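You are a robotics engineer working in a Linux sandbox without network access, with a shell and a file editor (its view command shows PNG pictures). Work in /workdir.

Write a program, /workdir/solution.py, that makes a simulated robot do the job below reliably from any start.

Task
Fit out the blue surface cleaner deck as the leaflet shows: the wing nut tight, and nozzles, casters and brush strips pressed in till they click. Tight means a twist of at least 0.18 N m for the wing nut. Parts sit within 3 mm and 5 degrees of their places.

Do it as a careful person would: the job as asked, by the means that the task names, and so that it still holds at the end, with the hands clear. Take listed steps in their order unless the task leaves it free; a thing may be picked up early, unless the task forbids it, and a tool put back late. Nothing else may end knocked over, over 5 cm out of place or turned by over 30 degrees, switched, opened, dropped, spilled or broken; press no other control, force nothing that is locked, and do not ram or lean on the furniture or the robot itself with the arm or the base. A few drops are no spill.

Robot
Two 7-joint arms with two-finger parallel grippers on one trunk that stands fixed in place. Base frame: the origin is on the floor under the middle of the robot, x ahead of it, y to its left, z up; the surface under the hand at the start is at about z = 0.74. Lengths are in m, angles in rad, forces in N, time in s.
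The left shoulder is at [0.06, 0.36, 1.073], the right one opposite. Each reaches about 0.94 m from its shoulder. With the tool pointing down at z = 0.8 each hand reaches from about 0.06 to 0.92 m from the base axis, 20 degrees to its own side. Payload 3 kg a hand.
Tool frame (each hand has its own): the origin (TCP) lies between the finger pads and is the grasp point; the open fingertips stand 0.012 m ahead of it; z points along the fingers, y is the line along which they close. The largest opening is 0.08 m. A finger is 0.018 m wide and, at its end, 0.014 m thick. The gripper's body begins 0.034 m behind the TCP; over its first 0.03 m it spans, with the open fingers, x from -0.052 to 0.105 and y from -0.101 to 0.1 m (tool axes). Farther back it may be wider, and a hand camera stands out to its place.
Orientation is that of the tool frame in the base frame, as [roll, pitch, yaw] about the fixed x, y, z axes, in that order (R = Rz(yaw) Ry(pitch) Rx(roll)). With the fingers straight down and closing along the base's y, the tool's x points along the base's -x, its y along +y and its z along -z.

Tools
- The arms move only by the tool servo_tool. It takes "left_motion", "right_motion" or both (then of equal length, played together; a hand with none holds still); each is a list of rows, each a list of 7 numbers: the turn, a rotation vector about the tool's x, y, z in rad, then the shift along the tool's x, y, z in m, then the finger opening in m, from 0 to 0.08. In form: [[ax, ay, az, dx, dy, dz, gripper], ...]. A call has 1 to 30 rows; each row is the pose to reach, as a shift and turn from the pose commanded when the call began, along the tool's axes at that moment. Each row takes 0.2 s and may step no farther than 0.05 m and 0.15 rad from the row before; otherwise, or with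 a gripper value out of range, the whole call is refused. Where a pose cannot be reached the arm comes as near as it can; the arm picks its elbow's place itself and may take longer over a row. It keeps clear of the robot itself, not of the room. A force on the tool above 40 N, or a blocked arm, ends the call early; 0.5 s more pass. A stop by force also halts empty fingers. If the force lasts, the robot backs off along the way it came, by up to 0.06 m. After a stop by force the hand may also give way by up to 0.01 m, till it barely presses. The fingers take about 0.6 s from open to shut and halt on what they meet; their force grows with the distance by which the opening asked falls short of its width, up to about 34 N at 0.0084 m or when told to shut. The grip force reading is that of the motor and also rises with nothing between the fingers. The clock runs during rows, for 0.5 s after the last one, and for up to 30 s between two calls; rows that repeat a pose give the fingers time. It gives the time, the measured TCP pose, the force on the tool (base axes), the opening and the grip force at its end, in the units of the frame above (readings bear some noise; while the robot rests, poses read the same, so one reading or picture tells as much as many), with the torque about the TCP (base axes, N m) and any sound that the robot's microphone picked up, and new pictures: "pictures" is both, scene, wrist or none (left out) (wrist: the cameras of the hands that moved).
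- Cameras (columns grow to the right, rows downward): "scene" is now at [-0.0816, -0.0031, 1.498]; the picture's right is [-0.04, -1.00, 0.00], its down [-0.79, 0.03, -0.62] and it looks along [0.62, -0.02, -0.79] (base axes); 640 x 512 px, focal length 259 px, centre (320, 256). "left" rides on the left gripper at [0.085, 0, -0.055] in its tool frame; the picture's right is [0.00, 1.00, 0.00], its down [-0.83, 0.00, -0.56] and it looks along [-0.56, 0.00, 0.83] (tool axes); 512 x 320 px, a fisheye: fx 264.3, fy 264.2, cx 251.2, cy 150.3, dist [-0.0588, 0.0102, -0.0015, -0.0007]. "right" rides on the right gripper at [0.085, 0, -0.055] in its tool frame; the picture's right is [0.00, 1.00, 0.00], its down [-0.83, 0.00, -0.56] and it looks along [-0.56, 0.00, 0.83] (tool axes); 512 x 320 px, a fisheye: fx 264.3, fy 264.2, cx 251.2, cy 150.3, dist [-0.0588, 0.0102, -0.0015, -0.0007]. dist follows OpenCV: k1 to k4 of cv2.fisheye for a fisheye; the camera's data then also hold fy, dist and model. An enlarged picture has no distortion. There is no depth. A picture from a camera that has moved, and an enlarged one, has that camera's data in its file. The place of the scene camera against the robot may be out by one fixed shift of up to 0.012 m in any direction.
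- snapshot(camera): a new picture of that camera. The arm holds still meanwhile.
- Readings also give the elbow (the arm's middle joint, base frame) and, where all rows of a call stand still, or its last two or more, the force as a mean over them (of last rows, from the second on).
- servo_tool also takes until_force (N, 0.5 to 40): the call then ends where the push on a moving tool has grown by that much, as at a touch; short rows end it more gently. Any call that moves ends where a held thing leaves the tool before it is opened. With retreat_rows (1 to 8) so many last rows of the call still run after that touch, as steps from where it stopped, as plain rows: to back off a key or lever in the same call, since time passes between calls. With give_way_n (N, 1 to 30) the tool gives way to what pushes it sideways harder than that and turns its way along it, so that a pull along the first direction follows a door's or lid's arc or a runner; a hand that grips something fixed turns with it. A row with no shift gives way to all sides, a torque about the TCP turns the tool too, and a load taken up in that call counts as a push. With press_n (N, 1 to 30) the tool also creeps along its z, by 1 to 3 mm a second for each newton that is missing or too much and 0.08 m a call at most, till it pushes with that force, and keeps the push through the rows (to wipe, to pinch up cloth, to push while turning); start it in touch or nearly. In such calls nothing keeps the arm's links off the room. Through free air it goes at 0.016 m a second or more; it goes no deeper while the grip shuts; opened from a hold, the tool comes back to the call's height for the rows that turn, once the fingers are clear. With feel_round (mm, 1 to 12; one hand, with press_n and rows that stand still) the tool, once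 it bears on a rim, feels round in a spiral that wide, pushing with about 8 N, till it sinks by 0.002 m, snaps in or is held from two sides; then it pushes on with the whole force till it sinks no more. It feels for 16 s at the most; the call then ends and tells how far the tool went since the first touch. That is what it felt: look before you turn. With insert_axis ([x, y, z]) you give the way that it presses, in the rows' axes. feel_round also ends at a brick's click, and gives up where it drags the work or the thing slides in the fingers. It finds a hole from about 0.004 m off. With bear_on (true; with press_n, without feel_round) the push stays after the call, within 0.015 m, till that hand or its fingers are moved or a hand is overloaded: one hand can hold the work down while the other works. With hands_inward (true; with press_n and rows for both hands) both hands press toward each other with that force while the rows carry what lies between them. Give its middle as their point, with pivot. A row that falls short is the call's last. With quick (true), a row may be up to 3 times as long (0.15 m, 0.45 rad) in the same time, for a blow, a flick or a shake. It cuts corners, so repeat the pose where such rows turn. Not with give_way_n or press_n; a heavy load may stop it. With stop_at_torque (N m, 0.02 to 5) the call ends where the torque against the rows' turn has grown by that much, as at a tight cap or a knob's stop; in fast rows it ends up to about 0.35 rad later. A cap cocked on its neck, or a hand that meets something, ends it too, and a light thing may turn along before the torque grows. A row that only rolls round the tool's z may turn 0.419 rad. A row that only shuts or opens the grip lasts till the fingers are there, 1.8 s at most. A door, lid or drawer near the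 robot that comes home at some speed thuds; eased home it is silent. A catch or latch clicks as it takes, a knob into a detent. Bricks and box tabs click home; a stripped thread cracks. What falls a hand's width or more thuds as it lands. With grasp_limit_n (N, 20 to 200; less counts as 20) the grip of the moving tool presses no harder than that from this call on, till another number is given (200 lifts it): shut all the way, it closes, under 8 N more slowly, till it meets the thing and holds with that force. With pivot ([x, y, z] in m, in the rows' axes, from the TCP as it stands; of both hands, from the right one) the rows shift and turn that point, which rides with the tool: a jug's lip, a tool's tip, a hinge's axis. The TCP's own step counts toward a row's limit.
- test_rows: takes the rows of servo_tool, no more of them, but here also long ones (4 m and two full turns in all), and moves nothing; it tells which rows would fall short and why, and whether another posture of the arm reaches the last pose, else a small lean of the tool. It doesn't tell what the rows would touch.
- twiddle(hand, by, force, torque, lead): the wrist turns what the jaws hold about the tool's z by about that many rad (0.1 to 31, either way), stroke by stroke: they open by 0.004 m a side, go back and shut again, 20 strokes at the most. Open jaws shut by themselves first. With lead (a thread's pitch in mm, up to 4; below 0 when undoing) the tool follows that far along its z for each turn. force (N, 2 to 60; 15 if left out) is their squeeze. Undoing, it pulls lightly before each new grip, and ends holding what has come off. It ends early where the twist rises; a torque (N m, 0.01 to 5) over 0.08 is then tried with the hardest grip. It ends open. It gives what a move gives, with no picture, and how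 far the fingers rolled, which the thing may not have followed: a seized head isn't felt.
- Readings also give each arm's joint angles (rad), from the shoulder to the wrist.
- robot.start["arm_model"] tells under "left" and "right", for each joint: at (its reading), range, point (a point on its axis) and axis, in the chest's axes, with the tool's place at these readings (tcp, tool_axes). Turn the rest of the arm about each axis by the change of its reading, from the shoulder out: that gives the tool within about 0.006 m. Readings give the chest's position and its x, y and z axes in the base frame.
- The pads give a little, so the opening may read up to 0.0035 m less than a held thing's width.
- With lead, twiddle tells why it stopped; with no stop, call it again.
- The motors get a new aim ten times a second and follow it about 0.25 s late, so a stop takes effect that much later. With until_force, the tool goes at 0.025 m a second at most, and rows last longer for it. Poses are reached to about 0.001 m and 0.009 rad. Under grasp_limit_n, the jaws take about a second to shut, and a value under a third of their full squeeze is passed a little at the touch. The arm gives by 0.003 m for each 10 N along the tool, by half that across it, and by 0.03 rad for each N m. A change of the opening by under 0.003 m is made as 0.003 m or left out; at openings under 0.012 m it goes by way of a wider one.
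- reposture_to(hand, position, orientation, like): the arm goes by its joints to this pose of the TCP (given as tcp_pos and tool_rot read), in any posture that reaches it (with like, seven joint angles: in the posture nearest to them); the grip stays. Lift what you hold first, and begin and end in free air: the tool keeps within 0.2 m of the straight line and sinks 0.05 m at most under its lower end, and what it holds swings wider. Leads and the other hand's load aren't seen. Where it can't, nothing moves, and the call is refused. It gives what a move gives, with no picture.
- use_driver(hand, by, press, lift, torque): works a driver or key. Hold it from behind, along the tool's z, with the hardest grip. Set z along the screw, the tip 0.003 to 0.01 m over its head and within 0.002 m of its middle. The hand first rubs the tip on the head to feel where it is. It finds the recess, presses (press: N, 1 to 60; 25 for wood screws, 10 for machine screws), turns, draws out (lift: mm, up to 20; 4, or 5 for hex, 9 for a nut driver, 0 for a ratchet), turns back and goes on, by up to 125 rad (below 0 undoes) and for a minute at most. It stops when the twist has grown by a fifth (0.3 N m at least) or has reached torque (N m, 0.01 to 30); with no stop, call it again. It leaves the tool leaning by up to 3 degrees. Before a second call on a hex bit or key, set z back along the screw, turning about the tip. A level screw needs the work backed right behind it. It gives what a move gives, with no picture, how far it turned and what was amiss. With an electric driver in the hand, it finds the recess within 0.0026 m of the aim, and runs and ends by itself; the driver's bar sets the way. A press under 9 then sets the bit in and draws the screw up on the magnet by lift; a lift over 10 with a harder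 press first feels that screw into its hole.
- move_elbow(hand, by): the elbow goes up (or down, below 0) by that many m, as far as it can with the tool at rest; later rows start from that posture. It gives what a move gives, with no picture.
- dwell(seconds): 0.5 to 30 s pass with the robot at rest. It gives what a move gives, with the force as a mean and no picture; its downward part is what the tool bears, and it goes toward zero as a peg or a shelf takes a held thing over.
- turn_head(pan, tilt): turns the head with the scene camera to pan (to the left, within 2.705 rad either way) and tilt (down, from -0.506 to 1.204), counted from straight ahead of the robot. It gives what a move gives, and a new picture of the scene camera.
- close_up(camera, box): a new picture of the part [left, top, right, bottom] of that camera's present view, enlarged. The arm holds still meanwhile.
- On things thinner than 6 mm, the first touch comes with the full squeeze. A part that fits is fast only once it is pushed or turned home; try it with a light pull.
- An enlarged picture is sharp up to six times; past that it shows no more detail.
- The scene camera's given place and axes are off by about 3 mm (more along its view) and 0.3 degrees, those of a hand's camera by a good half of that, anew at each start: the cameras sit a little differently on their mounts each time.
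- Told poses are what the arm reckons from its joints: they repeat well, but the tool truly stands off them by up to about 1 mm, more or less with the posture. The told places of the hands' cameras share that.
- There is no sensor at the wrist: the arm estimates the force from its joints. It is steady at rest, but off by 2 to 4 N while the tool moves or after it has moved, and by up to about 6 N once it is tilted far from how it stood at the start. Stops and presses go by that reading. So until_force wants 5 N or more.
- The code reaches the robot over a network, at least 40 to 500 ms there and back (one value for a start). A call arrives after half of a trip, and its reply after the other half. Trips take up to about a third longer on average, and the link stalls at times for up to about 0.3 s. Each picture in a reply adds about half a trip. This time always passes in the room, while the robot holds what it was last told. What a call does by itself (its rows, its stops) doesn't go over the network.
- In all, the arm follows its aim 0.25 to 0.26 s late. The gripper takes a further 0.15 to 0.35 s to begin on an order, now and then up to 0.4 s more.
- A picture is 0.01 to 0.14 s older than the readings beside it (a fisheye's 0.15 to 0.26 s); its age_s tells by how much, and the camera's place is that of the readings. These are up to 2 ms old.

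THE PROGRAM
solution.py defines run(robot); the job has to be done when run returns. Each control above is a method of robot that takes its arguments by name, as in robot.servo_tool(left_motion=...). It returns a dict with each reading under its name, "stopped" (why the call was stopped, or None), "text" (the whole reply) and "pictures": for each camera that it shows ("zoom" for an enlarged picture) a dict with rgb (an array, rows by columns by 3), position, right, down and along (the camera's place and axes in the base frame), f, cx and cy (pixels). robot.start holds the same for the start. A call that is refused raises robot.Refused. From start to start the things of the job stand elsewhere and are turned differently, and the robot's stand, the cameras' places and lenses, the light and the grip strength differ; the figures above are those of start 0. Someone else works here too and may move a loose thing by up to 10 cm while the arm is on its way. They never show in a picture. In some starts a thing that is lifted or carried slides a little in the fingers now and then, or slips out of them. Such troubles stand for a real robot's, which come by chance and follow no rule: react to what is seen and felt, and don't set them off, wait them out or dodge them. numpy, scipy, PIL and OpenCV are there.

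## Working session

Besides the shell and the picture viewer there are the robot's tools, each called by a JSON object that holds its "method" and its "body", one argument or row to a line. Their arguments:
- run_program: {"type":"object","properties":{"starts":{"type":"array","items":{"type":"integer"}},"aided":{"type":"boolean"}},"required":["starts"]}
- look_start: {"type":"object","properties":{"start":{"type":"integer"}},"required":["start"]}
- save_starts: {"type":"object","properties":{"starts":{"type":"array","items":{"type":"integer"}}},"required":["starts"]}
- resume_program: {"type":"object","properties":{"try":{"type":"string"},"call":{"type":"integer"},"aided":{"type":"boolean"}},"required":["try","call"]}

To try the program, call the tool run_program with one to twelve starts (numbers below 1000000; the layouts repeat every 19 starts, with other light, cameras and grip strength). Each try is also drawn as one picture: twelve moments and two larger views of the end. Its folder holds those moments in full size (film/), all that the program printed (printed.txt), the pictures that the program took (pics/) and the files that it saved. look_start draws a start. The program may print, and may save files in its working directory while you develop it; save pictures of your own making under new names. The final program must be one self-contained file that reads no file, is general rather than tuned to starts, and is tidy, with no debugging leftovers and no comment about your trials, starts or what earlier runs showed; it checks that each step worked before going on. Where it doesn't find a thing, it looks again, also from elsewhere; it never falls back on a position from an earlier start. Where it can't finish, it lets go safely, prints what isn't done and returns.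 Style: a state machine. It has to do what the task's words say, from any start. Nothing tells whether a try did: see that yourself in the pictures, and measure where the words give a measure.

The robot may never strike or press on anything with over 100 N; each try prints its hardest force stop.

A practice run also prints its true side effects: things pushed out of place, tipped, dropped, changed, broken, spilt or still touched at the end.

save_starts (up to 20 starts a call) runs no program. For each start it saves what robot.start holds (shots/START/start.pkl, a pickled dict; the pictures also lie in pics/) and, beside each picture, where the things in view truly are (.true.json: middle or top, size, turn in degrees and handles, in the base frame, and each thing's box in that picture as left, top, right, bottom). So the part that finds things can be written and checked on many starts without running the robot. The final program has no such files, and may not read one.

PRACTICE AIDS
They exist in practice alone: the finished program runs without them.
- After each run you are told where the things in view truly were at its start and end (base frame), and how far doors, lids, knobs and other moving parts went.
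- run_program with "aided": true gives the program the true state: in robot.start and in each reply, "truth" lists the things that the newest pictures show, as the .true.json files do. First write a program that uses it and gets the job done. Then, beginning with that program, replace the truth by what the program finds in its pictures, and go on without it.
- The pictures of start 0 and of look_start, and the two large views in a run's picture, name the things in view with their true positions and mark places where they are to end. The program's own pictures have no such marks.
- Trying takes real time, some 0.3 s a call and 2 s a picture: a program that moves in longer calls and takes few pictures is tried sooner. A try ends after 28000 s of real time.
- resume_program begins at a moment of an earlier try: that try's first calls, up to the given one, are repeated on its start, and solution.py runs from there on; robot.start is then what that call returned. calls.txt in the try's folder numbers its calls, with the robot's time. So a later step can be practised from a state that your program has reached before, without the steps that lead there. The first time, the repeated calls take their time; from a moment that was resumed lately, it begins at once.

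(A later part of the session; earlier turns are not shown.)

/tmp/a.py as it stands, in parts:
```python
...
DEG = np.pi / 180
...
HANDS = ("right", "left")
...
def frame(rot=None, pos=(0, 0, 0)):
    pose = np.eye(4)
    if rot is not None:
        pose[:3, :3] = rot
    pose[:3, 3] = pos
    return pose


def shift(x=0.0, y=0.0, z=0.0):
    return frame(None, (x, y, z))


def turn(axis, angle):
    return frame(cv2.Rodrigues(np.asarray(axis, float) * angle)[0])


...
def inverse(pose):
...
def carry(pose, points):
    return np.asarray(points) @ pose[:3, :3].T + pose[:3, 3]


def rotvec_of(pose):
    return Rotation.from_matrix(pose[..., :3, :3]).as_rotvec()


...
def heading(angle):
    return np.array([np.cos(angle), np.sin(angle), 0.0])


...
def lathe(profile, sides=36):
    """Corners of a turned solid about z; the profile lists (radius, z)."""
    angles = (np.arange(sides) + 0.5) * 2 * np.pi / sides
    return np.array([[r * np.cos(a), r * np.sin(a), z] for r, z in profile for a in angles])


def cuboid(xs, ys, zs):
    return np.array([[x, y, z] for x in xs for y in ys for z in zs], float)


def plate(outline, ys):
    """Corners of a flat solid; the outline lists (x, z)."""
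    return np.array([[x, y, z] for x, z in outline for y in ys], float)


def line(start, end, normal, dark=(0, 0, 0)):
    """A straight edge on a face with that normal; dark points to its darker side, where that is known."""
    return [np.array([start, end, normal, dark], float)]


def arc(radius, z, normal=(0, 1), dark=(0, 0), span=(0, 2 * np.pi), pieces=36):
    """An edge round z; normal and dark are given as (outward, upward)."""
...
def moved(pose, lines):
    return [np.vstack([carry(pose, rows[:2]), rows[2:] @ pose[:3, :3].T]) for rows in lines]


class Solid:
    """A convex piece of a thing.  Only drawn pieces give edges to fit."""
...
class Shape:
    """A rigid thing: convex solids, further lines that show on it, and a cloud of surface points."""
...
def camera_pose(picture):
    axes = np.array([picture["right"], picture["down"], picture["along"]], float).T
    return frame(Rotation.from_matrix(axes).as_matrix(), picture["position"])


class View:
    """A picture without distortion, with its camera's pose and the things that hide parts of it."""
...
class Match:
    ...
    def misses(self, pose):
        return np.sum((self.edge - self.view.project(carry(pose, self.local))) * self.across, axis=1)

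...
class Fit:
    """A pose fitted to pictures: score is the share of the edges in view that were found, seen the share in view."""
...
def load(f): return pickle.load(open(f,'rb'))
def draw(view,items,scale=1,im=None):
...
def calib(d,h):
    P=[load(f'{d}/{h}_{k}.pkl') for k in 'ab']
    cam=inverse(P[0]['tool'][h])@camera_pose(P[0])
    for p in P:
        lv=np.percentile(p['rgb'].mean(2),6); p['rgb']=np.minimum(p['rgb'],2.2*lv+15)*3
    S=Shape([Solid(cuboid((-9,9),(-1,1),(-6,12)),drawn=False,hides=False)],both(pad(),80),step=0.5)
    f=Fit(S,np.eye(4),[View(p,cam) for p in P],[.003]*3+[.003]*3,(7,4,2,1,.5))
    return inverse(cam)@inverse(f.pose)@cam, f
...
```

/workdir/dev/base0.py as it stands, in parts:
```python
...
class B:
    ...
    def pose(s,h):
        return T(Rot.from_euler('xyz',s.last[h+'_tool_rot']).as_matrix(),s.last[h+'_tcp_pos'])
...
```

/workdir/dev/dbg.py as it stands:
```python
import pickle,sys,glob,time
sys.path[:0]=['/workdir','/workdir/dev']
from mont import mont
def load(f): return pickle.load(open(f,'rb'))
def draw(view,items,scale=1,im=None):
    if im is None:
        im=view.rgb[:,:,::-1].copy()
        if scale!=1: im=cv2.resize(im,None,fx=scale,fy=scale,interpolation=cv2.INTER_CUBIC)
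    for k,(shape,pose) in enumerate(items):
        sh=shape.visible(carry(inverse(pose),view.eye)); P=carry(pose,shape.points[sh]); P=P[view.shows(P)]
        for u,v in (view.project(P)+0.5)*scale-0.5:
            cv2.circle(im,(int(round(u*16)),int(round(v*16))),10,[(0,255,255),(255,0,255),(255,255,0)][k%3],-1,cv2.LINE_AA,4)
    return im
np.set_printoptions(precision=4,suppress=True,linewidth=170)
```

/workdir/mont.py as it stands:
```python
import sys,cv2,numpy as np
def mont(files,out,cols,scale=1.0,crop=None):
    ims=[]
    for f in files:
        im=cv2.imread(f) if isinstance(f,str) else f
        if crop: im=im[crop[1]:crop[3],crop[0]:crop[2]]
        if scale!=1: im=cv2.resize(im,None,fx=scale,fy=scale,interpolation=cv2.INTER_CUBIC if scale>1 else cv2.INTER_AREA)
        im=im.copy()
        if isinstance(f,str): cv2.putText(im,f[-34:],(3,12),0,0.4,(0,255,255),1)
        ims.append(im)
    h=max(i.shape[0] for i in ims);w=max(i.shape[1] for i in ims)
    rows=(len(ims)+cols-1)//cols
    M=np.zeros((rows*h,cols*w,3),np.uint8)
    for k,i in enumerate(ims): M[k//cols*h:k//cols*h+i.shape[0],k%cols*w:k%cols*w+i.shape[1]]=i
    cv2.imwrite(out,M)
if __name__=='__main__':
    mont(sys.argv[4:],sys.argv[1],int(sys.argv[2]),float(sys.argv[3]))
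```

View /workdir/v/a.png

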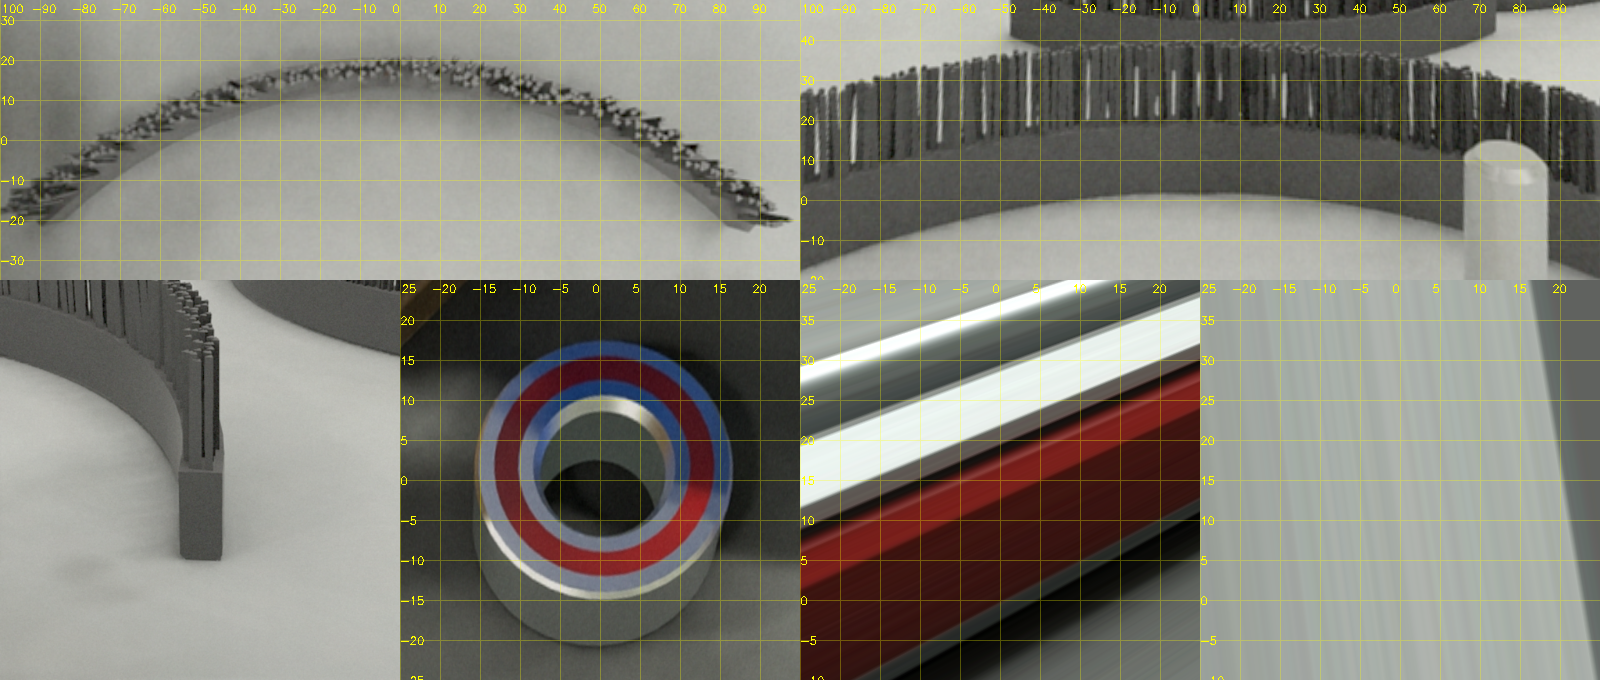

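```bash
cd /workdir; cat > dev/p2_shapes.py <<'E'


# ---------------------------------------------------------------- the parts, as they sit when fitted (z up)

ALONG_X, ALONG_Y = turn(Y, np.pi / 2), turn(X, np.pi / 2)
STRIP_RADIUS, STRIP_HALF = 128, 43.9 * DEG


def bearing_shape():
    lines = [edge for r in (8.8, 10.3, 13.7) for edge in arc(r, 9) + arc(r, 0, (0, -1))]
    return Shape([Solid(lathe([(15.4, 0), (16, 0.6), (16, 8.4), (15.4, 9)]))], lines)


def bar_shape():
    solids = [Solid(cuboid((-15, 15), (-13, 13), (0, 18))),
              Solid(carry(shift(z=9) @ ALONG_X, lathe([(5.5, -85), (5.5, 85)], 24)))]
    lines = []
    for side in (-1, 1):
        solids.append(Solid(lathe([(9.5, 0), (9.5, 17.6), (9.1, 18)]) + [92 * side, 0, 0], "brass"))
        lines += moved(shift(92 * side), arc(6.1, 18, pieces=24))
        for z, normal in ((18, Z), (0, -Z)):
            lines += line((-6.5, 4.6 * side, z), (6.5, 4.6 * side, z), normal)
            lines += line((6.5 * side, -4.6, z), (6.5 * side, 4.6, z), normal)
    return Shape(solids, lines, step=1.5)


def nut_shape():
    wing = np.array([(6, 1.5), (12.2, 2.5), (20, 13), (19.1, 20), (13.3, 20), (6, 9.6)])
    solids = [Solid(plate(wing * [side, 1], (-2.2, 2.2)), "brass") for side in (-1, 1)]
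    hub = Solid(lathe([(7, 0), (7.5, 0.5), (7.5, 10.5), (7, 11)]), "brass")
    return Shape([hub] + solids, arc(4.2, 11, pieces=18) + arc(4.2, 0, (0, -1), pieces=18), step=0.7, spacing=2)


def nozzle_shape():
    return Shape([Solid(lathe([(9.8, 0), (10.5, 0.8), (10.6, 12), (8.6, 14)]), "green"),
                  Solid(lathe([(3, -13), (4, -12), (4, 0.5)], 24)),
                  Solid(lathe([(4, 13), (4, 14.4), (3.4, 15)], 24))], step=0.7, spacing=2)


def caster_shape():
    hub = shift(5, 0, 29) @ ALONG_Y
    cheek = [(-10, 5), (10, 5), (11, 32), (5, 36), (-1, 32)]
    return Shape([Solid(carry(hub, lathe([(15.5, -7), (18, -4.5), (18, 4.5), (15.5, 7)], 48)), "red"),
                  Solid(lathe([(12.4, 0), (13, 0.6), (13, 5.4), (12.4, 6)])),
                  Solid(lathe([(3.8, -18), (4.8, -17), (4.8, 0.5)], 24)),
                  Solid(plate(cheek, (8, 10))), Solid(plate(cheek, (-10, -8)))])


def strip_shape():
    """The origin is the centre of its curve, at the level of its foot; its middle lies on +x."""
    span, inner, outer = (-STRIP_HALF, STRIP_HALF), STRIP_RADIUS - 4, STRIP_RADIUS + 4
    angles = np.linspace(*span, 13)
    solids, lines = [], []
    for radii, zs in (((inner, outer), (0, 18)), ((inner + 1.5, outer - 1.5), (18, 36))):
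        for ends in zip(angles, angles[1:]):
            corners = [r * heading(a) + z * Z for r in radii for a in ends for z in zs]
            solids.append(Solid(corners, "black", drawn=False, hides=False))
    for radius, side in ((inner, -1), (outer, 1)):
        lines += arc(radius, 0.3, (side, 0), (0, 1), span, 60)
    for side in (-1, 1):
        way, normal = heading(side * STRIP_HALF), heading(side * (STRIP_HALF + np.pi / 2))
        lines += line(inner * way + 0.3 * Z, outer * way + 0.3 * Z, normal, Z)
        for radius in (inner, outer):
            lines += line(radius * way + Z, radius * way + 17 * Z, Z)
    return Shape(solids, lines, step=2, spacing=3)


# ---------------------------------------------------------------- the deck and what stands round it

RIM, SOCKET_TOP, SOCKET_RADIUS, DECK_FLOOR = 81, 66, 164.3, 45
LUGS = [turn(Z, a * DEG) for a in (45, 135, 225, 315)]


def rim_lines():
    return [edge for r in (119.5, 122.5, 133.6, 136.2) for edge in arc(r, RIM, pieces=180)]


def socket_solid(pose):
    return Solid(carry(pose, lathe([(11.8, 43), (11.8, SOCKET_TOP - 0.5), (11.3, SOCKET_TOP)])))


def spindle_solids():
    return [Solid(lathe([(19, DECK_FLOOR), (19, 50), (18, 51)])),
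            Solid(lathe([(7.5, 50), (7.5, 58.7), (6.2, 60)])),
            Solid(np.vstack([cuboid((-6, 6), (-4, 4), (59, 75.7)), cuboid((-4.7, 4.7), (-2.7, 2.7), (77,))])),
            Solid(lathe([(3, 76), (3, 87.6), (2, 89)], 24))]


def deck_shape():
    """The origin is on the bench under the spindle; x is the long side of the spindle's key."""
    lugs = [lug @ shift(SOCKET_RADIUS) for lug in LUGS]
    solids = [socket_solid(lug) for lug in lugs]
    solids.append(Solid(lathe([(136, 42), (136, RIM - 1)], 48), drawn=False))
    lines = rim_lines() + [edge for lug in lugs for edge in moved(lug, arc(6.6, SOCKET_TOP, pieces=18))]
    bulk = solids[:4] + spindle_solids() + [Solid(lathe([(137, 42), (137, DECK_FLOOR)], 72))]
    for a in np.arange(72) * 5 * DEG:
        bulk.append(Solid([r * heading(a + d) + z * Z for r in (118, 137) for d in (0, 5 * DEG) for z in (42, RIM)]))
    for lug in LUGS:
        bulk += [Solid(carry(lug, cuboid(*box))) for box in (((123, 177), (-18, 18), (0, 45)),
                                                            ((0, 180), (-21, 21), (0, 4)),
                                                            ((135, 155), (-3, 3), (45, 63)))]
    return Shape(solids, lines, step=4, spacing=4, bulk=bulk)


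BLOCK_HOLES = [(x, y) for x in (-30, 30) for y in (-68, 0, 68)]


def block_shape():
    holes = [edge for x, y in BLOCK_HOLES for edge in moved(shift(x, y), arc(5.3, 22, dark=(-1, 0), pieces=12))]
    return Shape([Solid(cuboid((-60, 60), (-100, 100), (0, 22)), "wood")], holes, step=4, spacing=4)


def leaflet_shape():
    """The origin is the middle of the panel's foot; it leans back along x."""
    panel = Solid(plate([(0, 2), (3, 0), (152, 263), (149, 265)], (-210, 210)), "white")
    prop = Solid(plate([(0, 0), (190, 0), (95, 160)], (-210, 210)), drawn=False, hides=False)
    return Shape([panel], step=8, spacing=8, bulk=[panel, prop])


SHAPES = {"bearing": bearing_shape(), "bar": bar_shape(), "nut": nut_shape(), "nozzle": nozzle_shape(),
          "caster": caster_shape(), "strip": strip_shape(), "block": block_shape(), "deck": deck_shape(),
          "leaflet": leaflet_shape(), "spindle": Shape(spindle_solids(), step=0.8)}
E
cat dev/p1_geom.py dev/p2_shapes.py dev/p3_fit.py dev/dbg.py dev/meas.py > /tmp/a.py; cat >> /tmp/a.py <<'E'
d='/workdir/runs/010_start12'
FX={}
for h in HANDS: FX[h],f=calib(d,h)
def V(n,h='right',d=d):
    p=load(f'{d}/{n}.pkl'); return View(p,camera_pose(p)@FX[h])
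d4='/workdir/runs/004_start12'
print({k:(len(s.points),len(s.cloud)) for k,s in SHAPES.items()})
def truth(k,c,yaw,tilt=0): return frame(None,c)@turn(Z,yaw*DEG)@turn(X,tilt*DEG)@frame(None,-SHAPES[k].centre)
ims=[]
def go(k,pose,vs,show,lee=[.05]*3+[.003]*3):
    t=time.time(); f=Fit(SHAPES[k],pose,vs,lee,(4,2,1,.6,.6)); print(k,round(f.score,2),(carry(f.pose,SHAPES[k].centre)-carry(pose,SHAPES[k].centre))*1e3,rotvec_of(f.pose@inverse(pose))/DEG,round(time.time()-t,2))
    for i in show: ims.append(draw(vs[i],[(SHAPES[k],f.pose)]))
go('caster',truth('caster',[0.388,-0.351,0.753],-78,92),[V('cast_top',d=d4),V('cast_side',d=d4),V('cast_end')],[0,1,2])
go('nut',truth('nut',[0.328,-0.258,0.7475],-130,90),[V('nut_top',d=d4),V('nut_side',d=d4),V('nut_end')],[1,2])
go('nozzle',truth('nozzle',[0.703,-0.367,0.7505],93,90),[V('noz_top',d=d4),V('noz_side',d=d4)],[1])
go('bar',truth('bar',[0.491,-0.448,0.749],20),[V('bar_hub'),V('bar_end'),V('bar_side')],[2])
D0=frame(None,[.515,-.07,.74])@turn(Z,-90*DEG)
go('spindle',D0,[V('spin_top',d=d4),V('spin_side',d=d4)],[1],[.003]*3+[.003]*3)
go('deck',D0,[V('deck_top',d=d4),V('rim_top'),V('rim_side'),V('sock_top'),V('sock_side')],[4],[.003]*3+[.003]*3)
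mont(ims,'/workdir/v/a.png',3)
E
python3 /tmp/a.py
```

```text
{'bearing': (1224, 400), 'bar': (3596, 2399), 'nut': (1116, 542), 'nozzle': (1776, 576), 'caster': (2528, 1199), 'strip': (280, 2416), 'block': (416, 3912), 'deck': (2232, 23054), 'leaflet': (364, 6452), 'spindle': (1844, 740)}
caster 0.39 [ 1.405  -0.4008 -0.0978] [-1.9043  0.3779 -0.2773] 0.08
nut 0.75 [ 0.3004 -1.4633  0.3496] [-1.7985  1.1939 -1.2563] 0.05
nozzle 0.18 [ 0.5683 -2.4523 -0.7598] [-0.0228 -1.5989 -0.3173] 0.04
bar 0.58 [ 1.1906 -1.2887 -1.2925] [-2.0122 -1.8264  0.3872] 0.07
spindle 0.71 [ 0.7902 -0.4906  0.4902] [ 0.0471 -0.2545  0.018 ] 0.06
deck 0.63 [ 1.0092 -0.6455 -0.4811] [-0.0342  0.2201 -0.0934] 0.14
```

View /workdir/v/a.png

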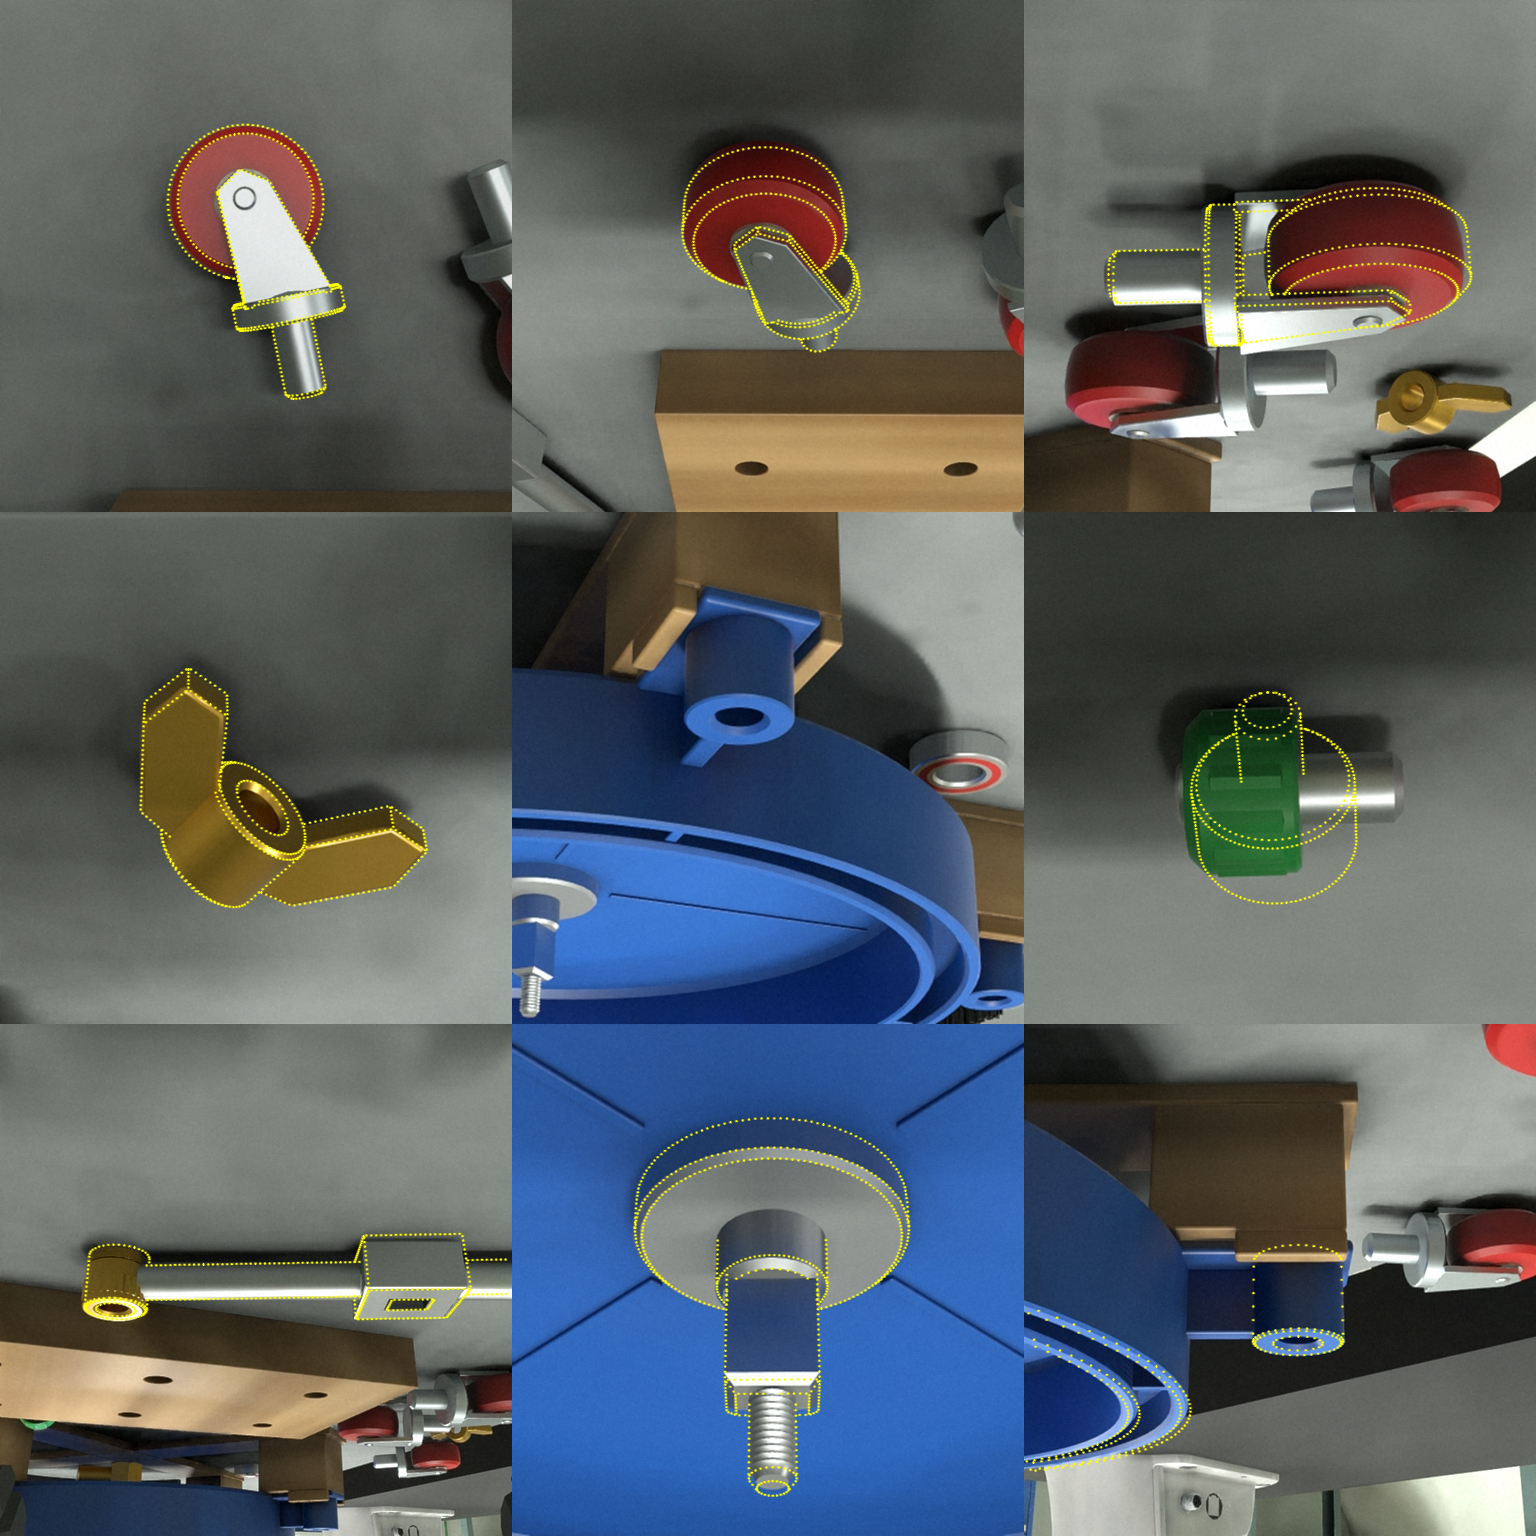

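```bash
cd /workdir; cat dev/p1_geom.py dev/p2_shapes.py dev/p3_fit.py dev/dbg.py dev/meas.py > /tmp/a.py; cat >> /tmp/a.py <<'E'
d='/workdir/runs/010_start12'
FX={}
for h in HANDS: FX[h],f=calib(d,h)
def V(n,h='right',d=d):
    p=load(f'{d}/{n}.pkl'); return View(p,camera_pose(p)@FX[h])
d4='/workdir/runs/004_start12'
def truth(k,c,yaw,tilt=0): return frame(None,c)@turn(Z,yaw*DEG)@turn(X,tilt*DEG)@frame(None,-SHAPES[k].centre)
ims=[]
def opt(make,P,pose,vs,lee=[.05]*3+[.003]*3,tol=.25):
    S=make(**P); pose=Fit(S,pose,vs,lee,(4,2,1,1)).pose
    def ev(P):
        S=make(**P); sc=[]; ps=[]
        for v in vs:
            f=Fit(S,pose,[v],[.002]*3+[.0006]*3,(1.5,.7)); m=f.matches[0]
            sc.append((m.share*(m.clear>0)*np.exp(-(m.misses(f.pose)/m.scale*1e3/tol)**2)).sum()/m.share.sum()); ps.append(f.pose)
        return np.mean(sc),S,ps
    best,S,ps=ev(P); b0=best
    for dl in (1,.5,.5,.25,.25,.12):
        for k in P:
            for s in(1,-1):
                Q=dict(P); Q[k]=round(P[k]+s*dl,2)
                e,S2,p2=ev(Q)
                if e>best+0.001: best,P,S,ps=e,Q,S2,p2; break
        pose=Fit(S,pose,vs,lee,(1.5,1)).pose; best,S,ps=ev(P)
    print(make.__name__,round(b0,2),round(best,2),P,carry(pose,S.centre),pose[2,3],rotvec_of(pose)/DEG,flush=True)
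    ims.append(draw(vs[-1],[(S,ps[-1])]))
def caster(ox=5,oz=29,r1=15.7,w=7.5,w2=5,ci=9.5,co=11.5,cr=13,ch=6,sr=4.8,sl=18,b=10.5,cw=6):
    hub = shift(ox, 0, oz) @ ALONG_Y
    cheek = [(-b, 5), (b, 5), (ox+cw, oz+3), (ox, oz+7), (ox-cw, oz+3)]
    return Shape([Solid(carry(hub, lathe([(r1, -w), (18, -w2), (18, w2), (r1, w)], 48)), "red"),
                  Solid(lathe([(cr-.6, 0), (cr, 0.6), (cr, ch-.6), (cr-.6, ch)])),
                  Solid(lathe([(sr-1, -sl), (sr, -sl+1), (sr, 0.5)], 24)),
                  Solid(plate(cheek, (ci, co))), Solid(plate(cheek, (-ci, -co)))],spacing=20)
def nozzle(r0=9.8,r=10.5,h1=12,r2=8.6,h=14,sr=4,sl=13,tr=4,th=15):
    return Shape([Solid(lathe([(r0, 0), (r, 0.8), (r, h1), (r2, h)]), "green"),
                  Solid(lathe([(sr-1, -sl), (sr, -sl+1), (sr, 0.5)], 24)),
                  Solid(lathe([(tr, 13), (tr, th-.6), (tr-.6, th)], 24))], step=0.7, spacing=20)
def spindle(pr=19,pz=51,fl=45,rr=7.5,rz=60,c=1.3,kx=6,ky=4,kz=77,sr=3):
    return Shape([Solid(lathe([(pr, fl), (pr, pz-1), (pr-1, pz)])),
            Solid(lathe([(rr, 50), (rr, rz-c), (rr-c, rz)])),
            Solid(np.vstack([cuboid((-kx, kx), (-ky, ky), (59, kz-c)), cuboid((-kx+c, kx-c), (-ky+c, ky-c), (kz,))])),
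            Solid(lathe([(sr, 75), (sr, 87.6), (2, 89)], 24))],step=.8,spacing=20)
def deck(a=119.5,b=122.5,c=133.6,e=136.2,rim=81,sr=164.3,st=66,so=11.8,si=6.6):
    lugs = [lug @ shift(sr) for lug in LUGS]
    solids = [Solid(carry(l, lathe([(so, 43), (so, st - 0.5), (so-.5, st)]))) for l in lugs]
    solids.append(Solid(lathe([(135, 42), (135, rim - 1)], 48), drawn=False))
    lines=[edge for r in (a,b,c,e) for edge in arc(r, rim, pieces=120)]+ [edge for lug in lugs for edge in moved(lug, arc(si, st, pieces=18))]
    return Shape(solids+spindle_solids(),lines,step=2,spacing=200)
def bar(hx=15,hy=13,h=18,tr=5.5,tz=9,L=92,sr=9.5,sh=18,s0=0,si=6.1,ax=6.5,ay=4.6):
    solids = [Solid(cuboid((-hx, hx), (-hy, hy), (0, h))),Solid(carry(shift(z=tz) @ ALONG_X, lathe([(tr, -85), (tr, 85)], 24)))]
    lines = []
    for side in (-1, 1):
        solids.append(Solid(lathe([(sr, s0), (sr, sh-.4), (sr-.4, sh)]) + [L * side, 0, 0], "brass"))
        lines += moved(shift(L * side), arc(si, sh, pieces=24))
        lines += line((-ax, ay * side, h), (ax, ay * side, h), Z)+line((ax * side, -ay, h), (ax * side, ay, h), Z)
    return Shape(solids, lines, step=1.5,spacing=30)
import inspect
def df(f): return {k:v.default for k,v in inspect.signature(f).parameters.items()}
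D0=frame(None,[.515,-.07,.74])@turn(Z,-90*DEG)
opt(caster,df(caster),truth('caster',[0.388,-0.351,0.753],-78,92),[V('cast_top',d=d4),V('cast_side',d=d4),V('cast_end')])
opt(nozzle,df(nozzle),truth('nozzle',[0.703,-0.367,0.7505],3,90),[V('noz_top',d=d4),V('noz_side',d=d4)])
opt(bar,df(bar),truth('bar',[0.491,-0.448,0.749],20),[V('bar_hub'),V('bar_end'),V('bar_side')],[.003,.003,.03,.003,.003,.0005])
opt(spindle,df(spindle),D0,[V('spin_top',d=d4),V('nut_end'),V('spin_side',d=d4)],[.002]*3+[.003,.003,.0003])
opt(deck,df(deck),D0,[V('rim_top'),V('rim_side'),V('sock_top'),V('nut_end'),V('sock_side')],[.001]*3+[.002,.002,.0001],tol=.4)
mont(ims,'/workdir/v/a.png',3)
E
time python3 /tmp/a.py
```

```text
caster 0.41 0.53 {'ox': 5, 'oz': 29.5, 'r1': 15.32, 'w': 8.0, 'w2': 6, 'ci': 9.5, 'co': 11.75, 'cr': 13, 'ch': 6.75, 'sr': 5.05, 'sl': 17.75, 'b': 10.37, 'cw': 6} [ 0.3896 -0.3513  0.7527] 0.7531523336926017 [ 76.1096 -61.5118 -59.5341]
nozzle 0.61 0.74 {'r0': 10.92, 'r': 10.63, 'h1': 12, 'r2': 8.35, 'h': 14, 'sr': 4.5, 'sl': 13, 'tr': 4.25, 'th': 14.5} [ 0.7037 -0.3669  0.7504] 0.7503691045229144 [89.2312  1.9049  1.8353]
bar 0.5 0.75 {'hx': 15, 'hy': 13, 'h': 15.75, 'tr': 6.0, 'tz': 8.13, 'L': 92, 'sr': 9.5, 'sh': 18.38, 's0': 1.0, 'si': 6.1, 'ax': 6.5, 'ay': 4.73} [ 0.4918 -0.4489  0.7497] 0.7405553495994799 [ 0.059   0.2519 20.3755]
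spindle 0.58 0.75 {'pr': 18.88, 'pz': 52.62, 'fl': 46.37, 'rr': 7.5, 'rz': 61.62, 'c': 1.17, 'kx': 6, 'ky': 4.25, 'kz': 77.12, 'sr': 3} [ 0.5157 -0.0705  0.807 ] 0.7392796296777444 [  0.0034  -0.0353 -89.9472]
deck 0.67 0.74 {'a': 119.62, 'b': 122.25, 'c': 133.6, 'e': 136.2, 'rim': 79.87, 'sr': 165.05, 'st': 66.25, 'so': 12.05, 'si': 6.1} [ 0.5162 -0.0706  0.8059] 0.7404187046097728 [ -0.0839  -0.0486 -90.063 ]
real	1m5.030s
user	1m44.069s
sys	0m0.264s
```

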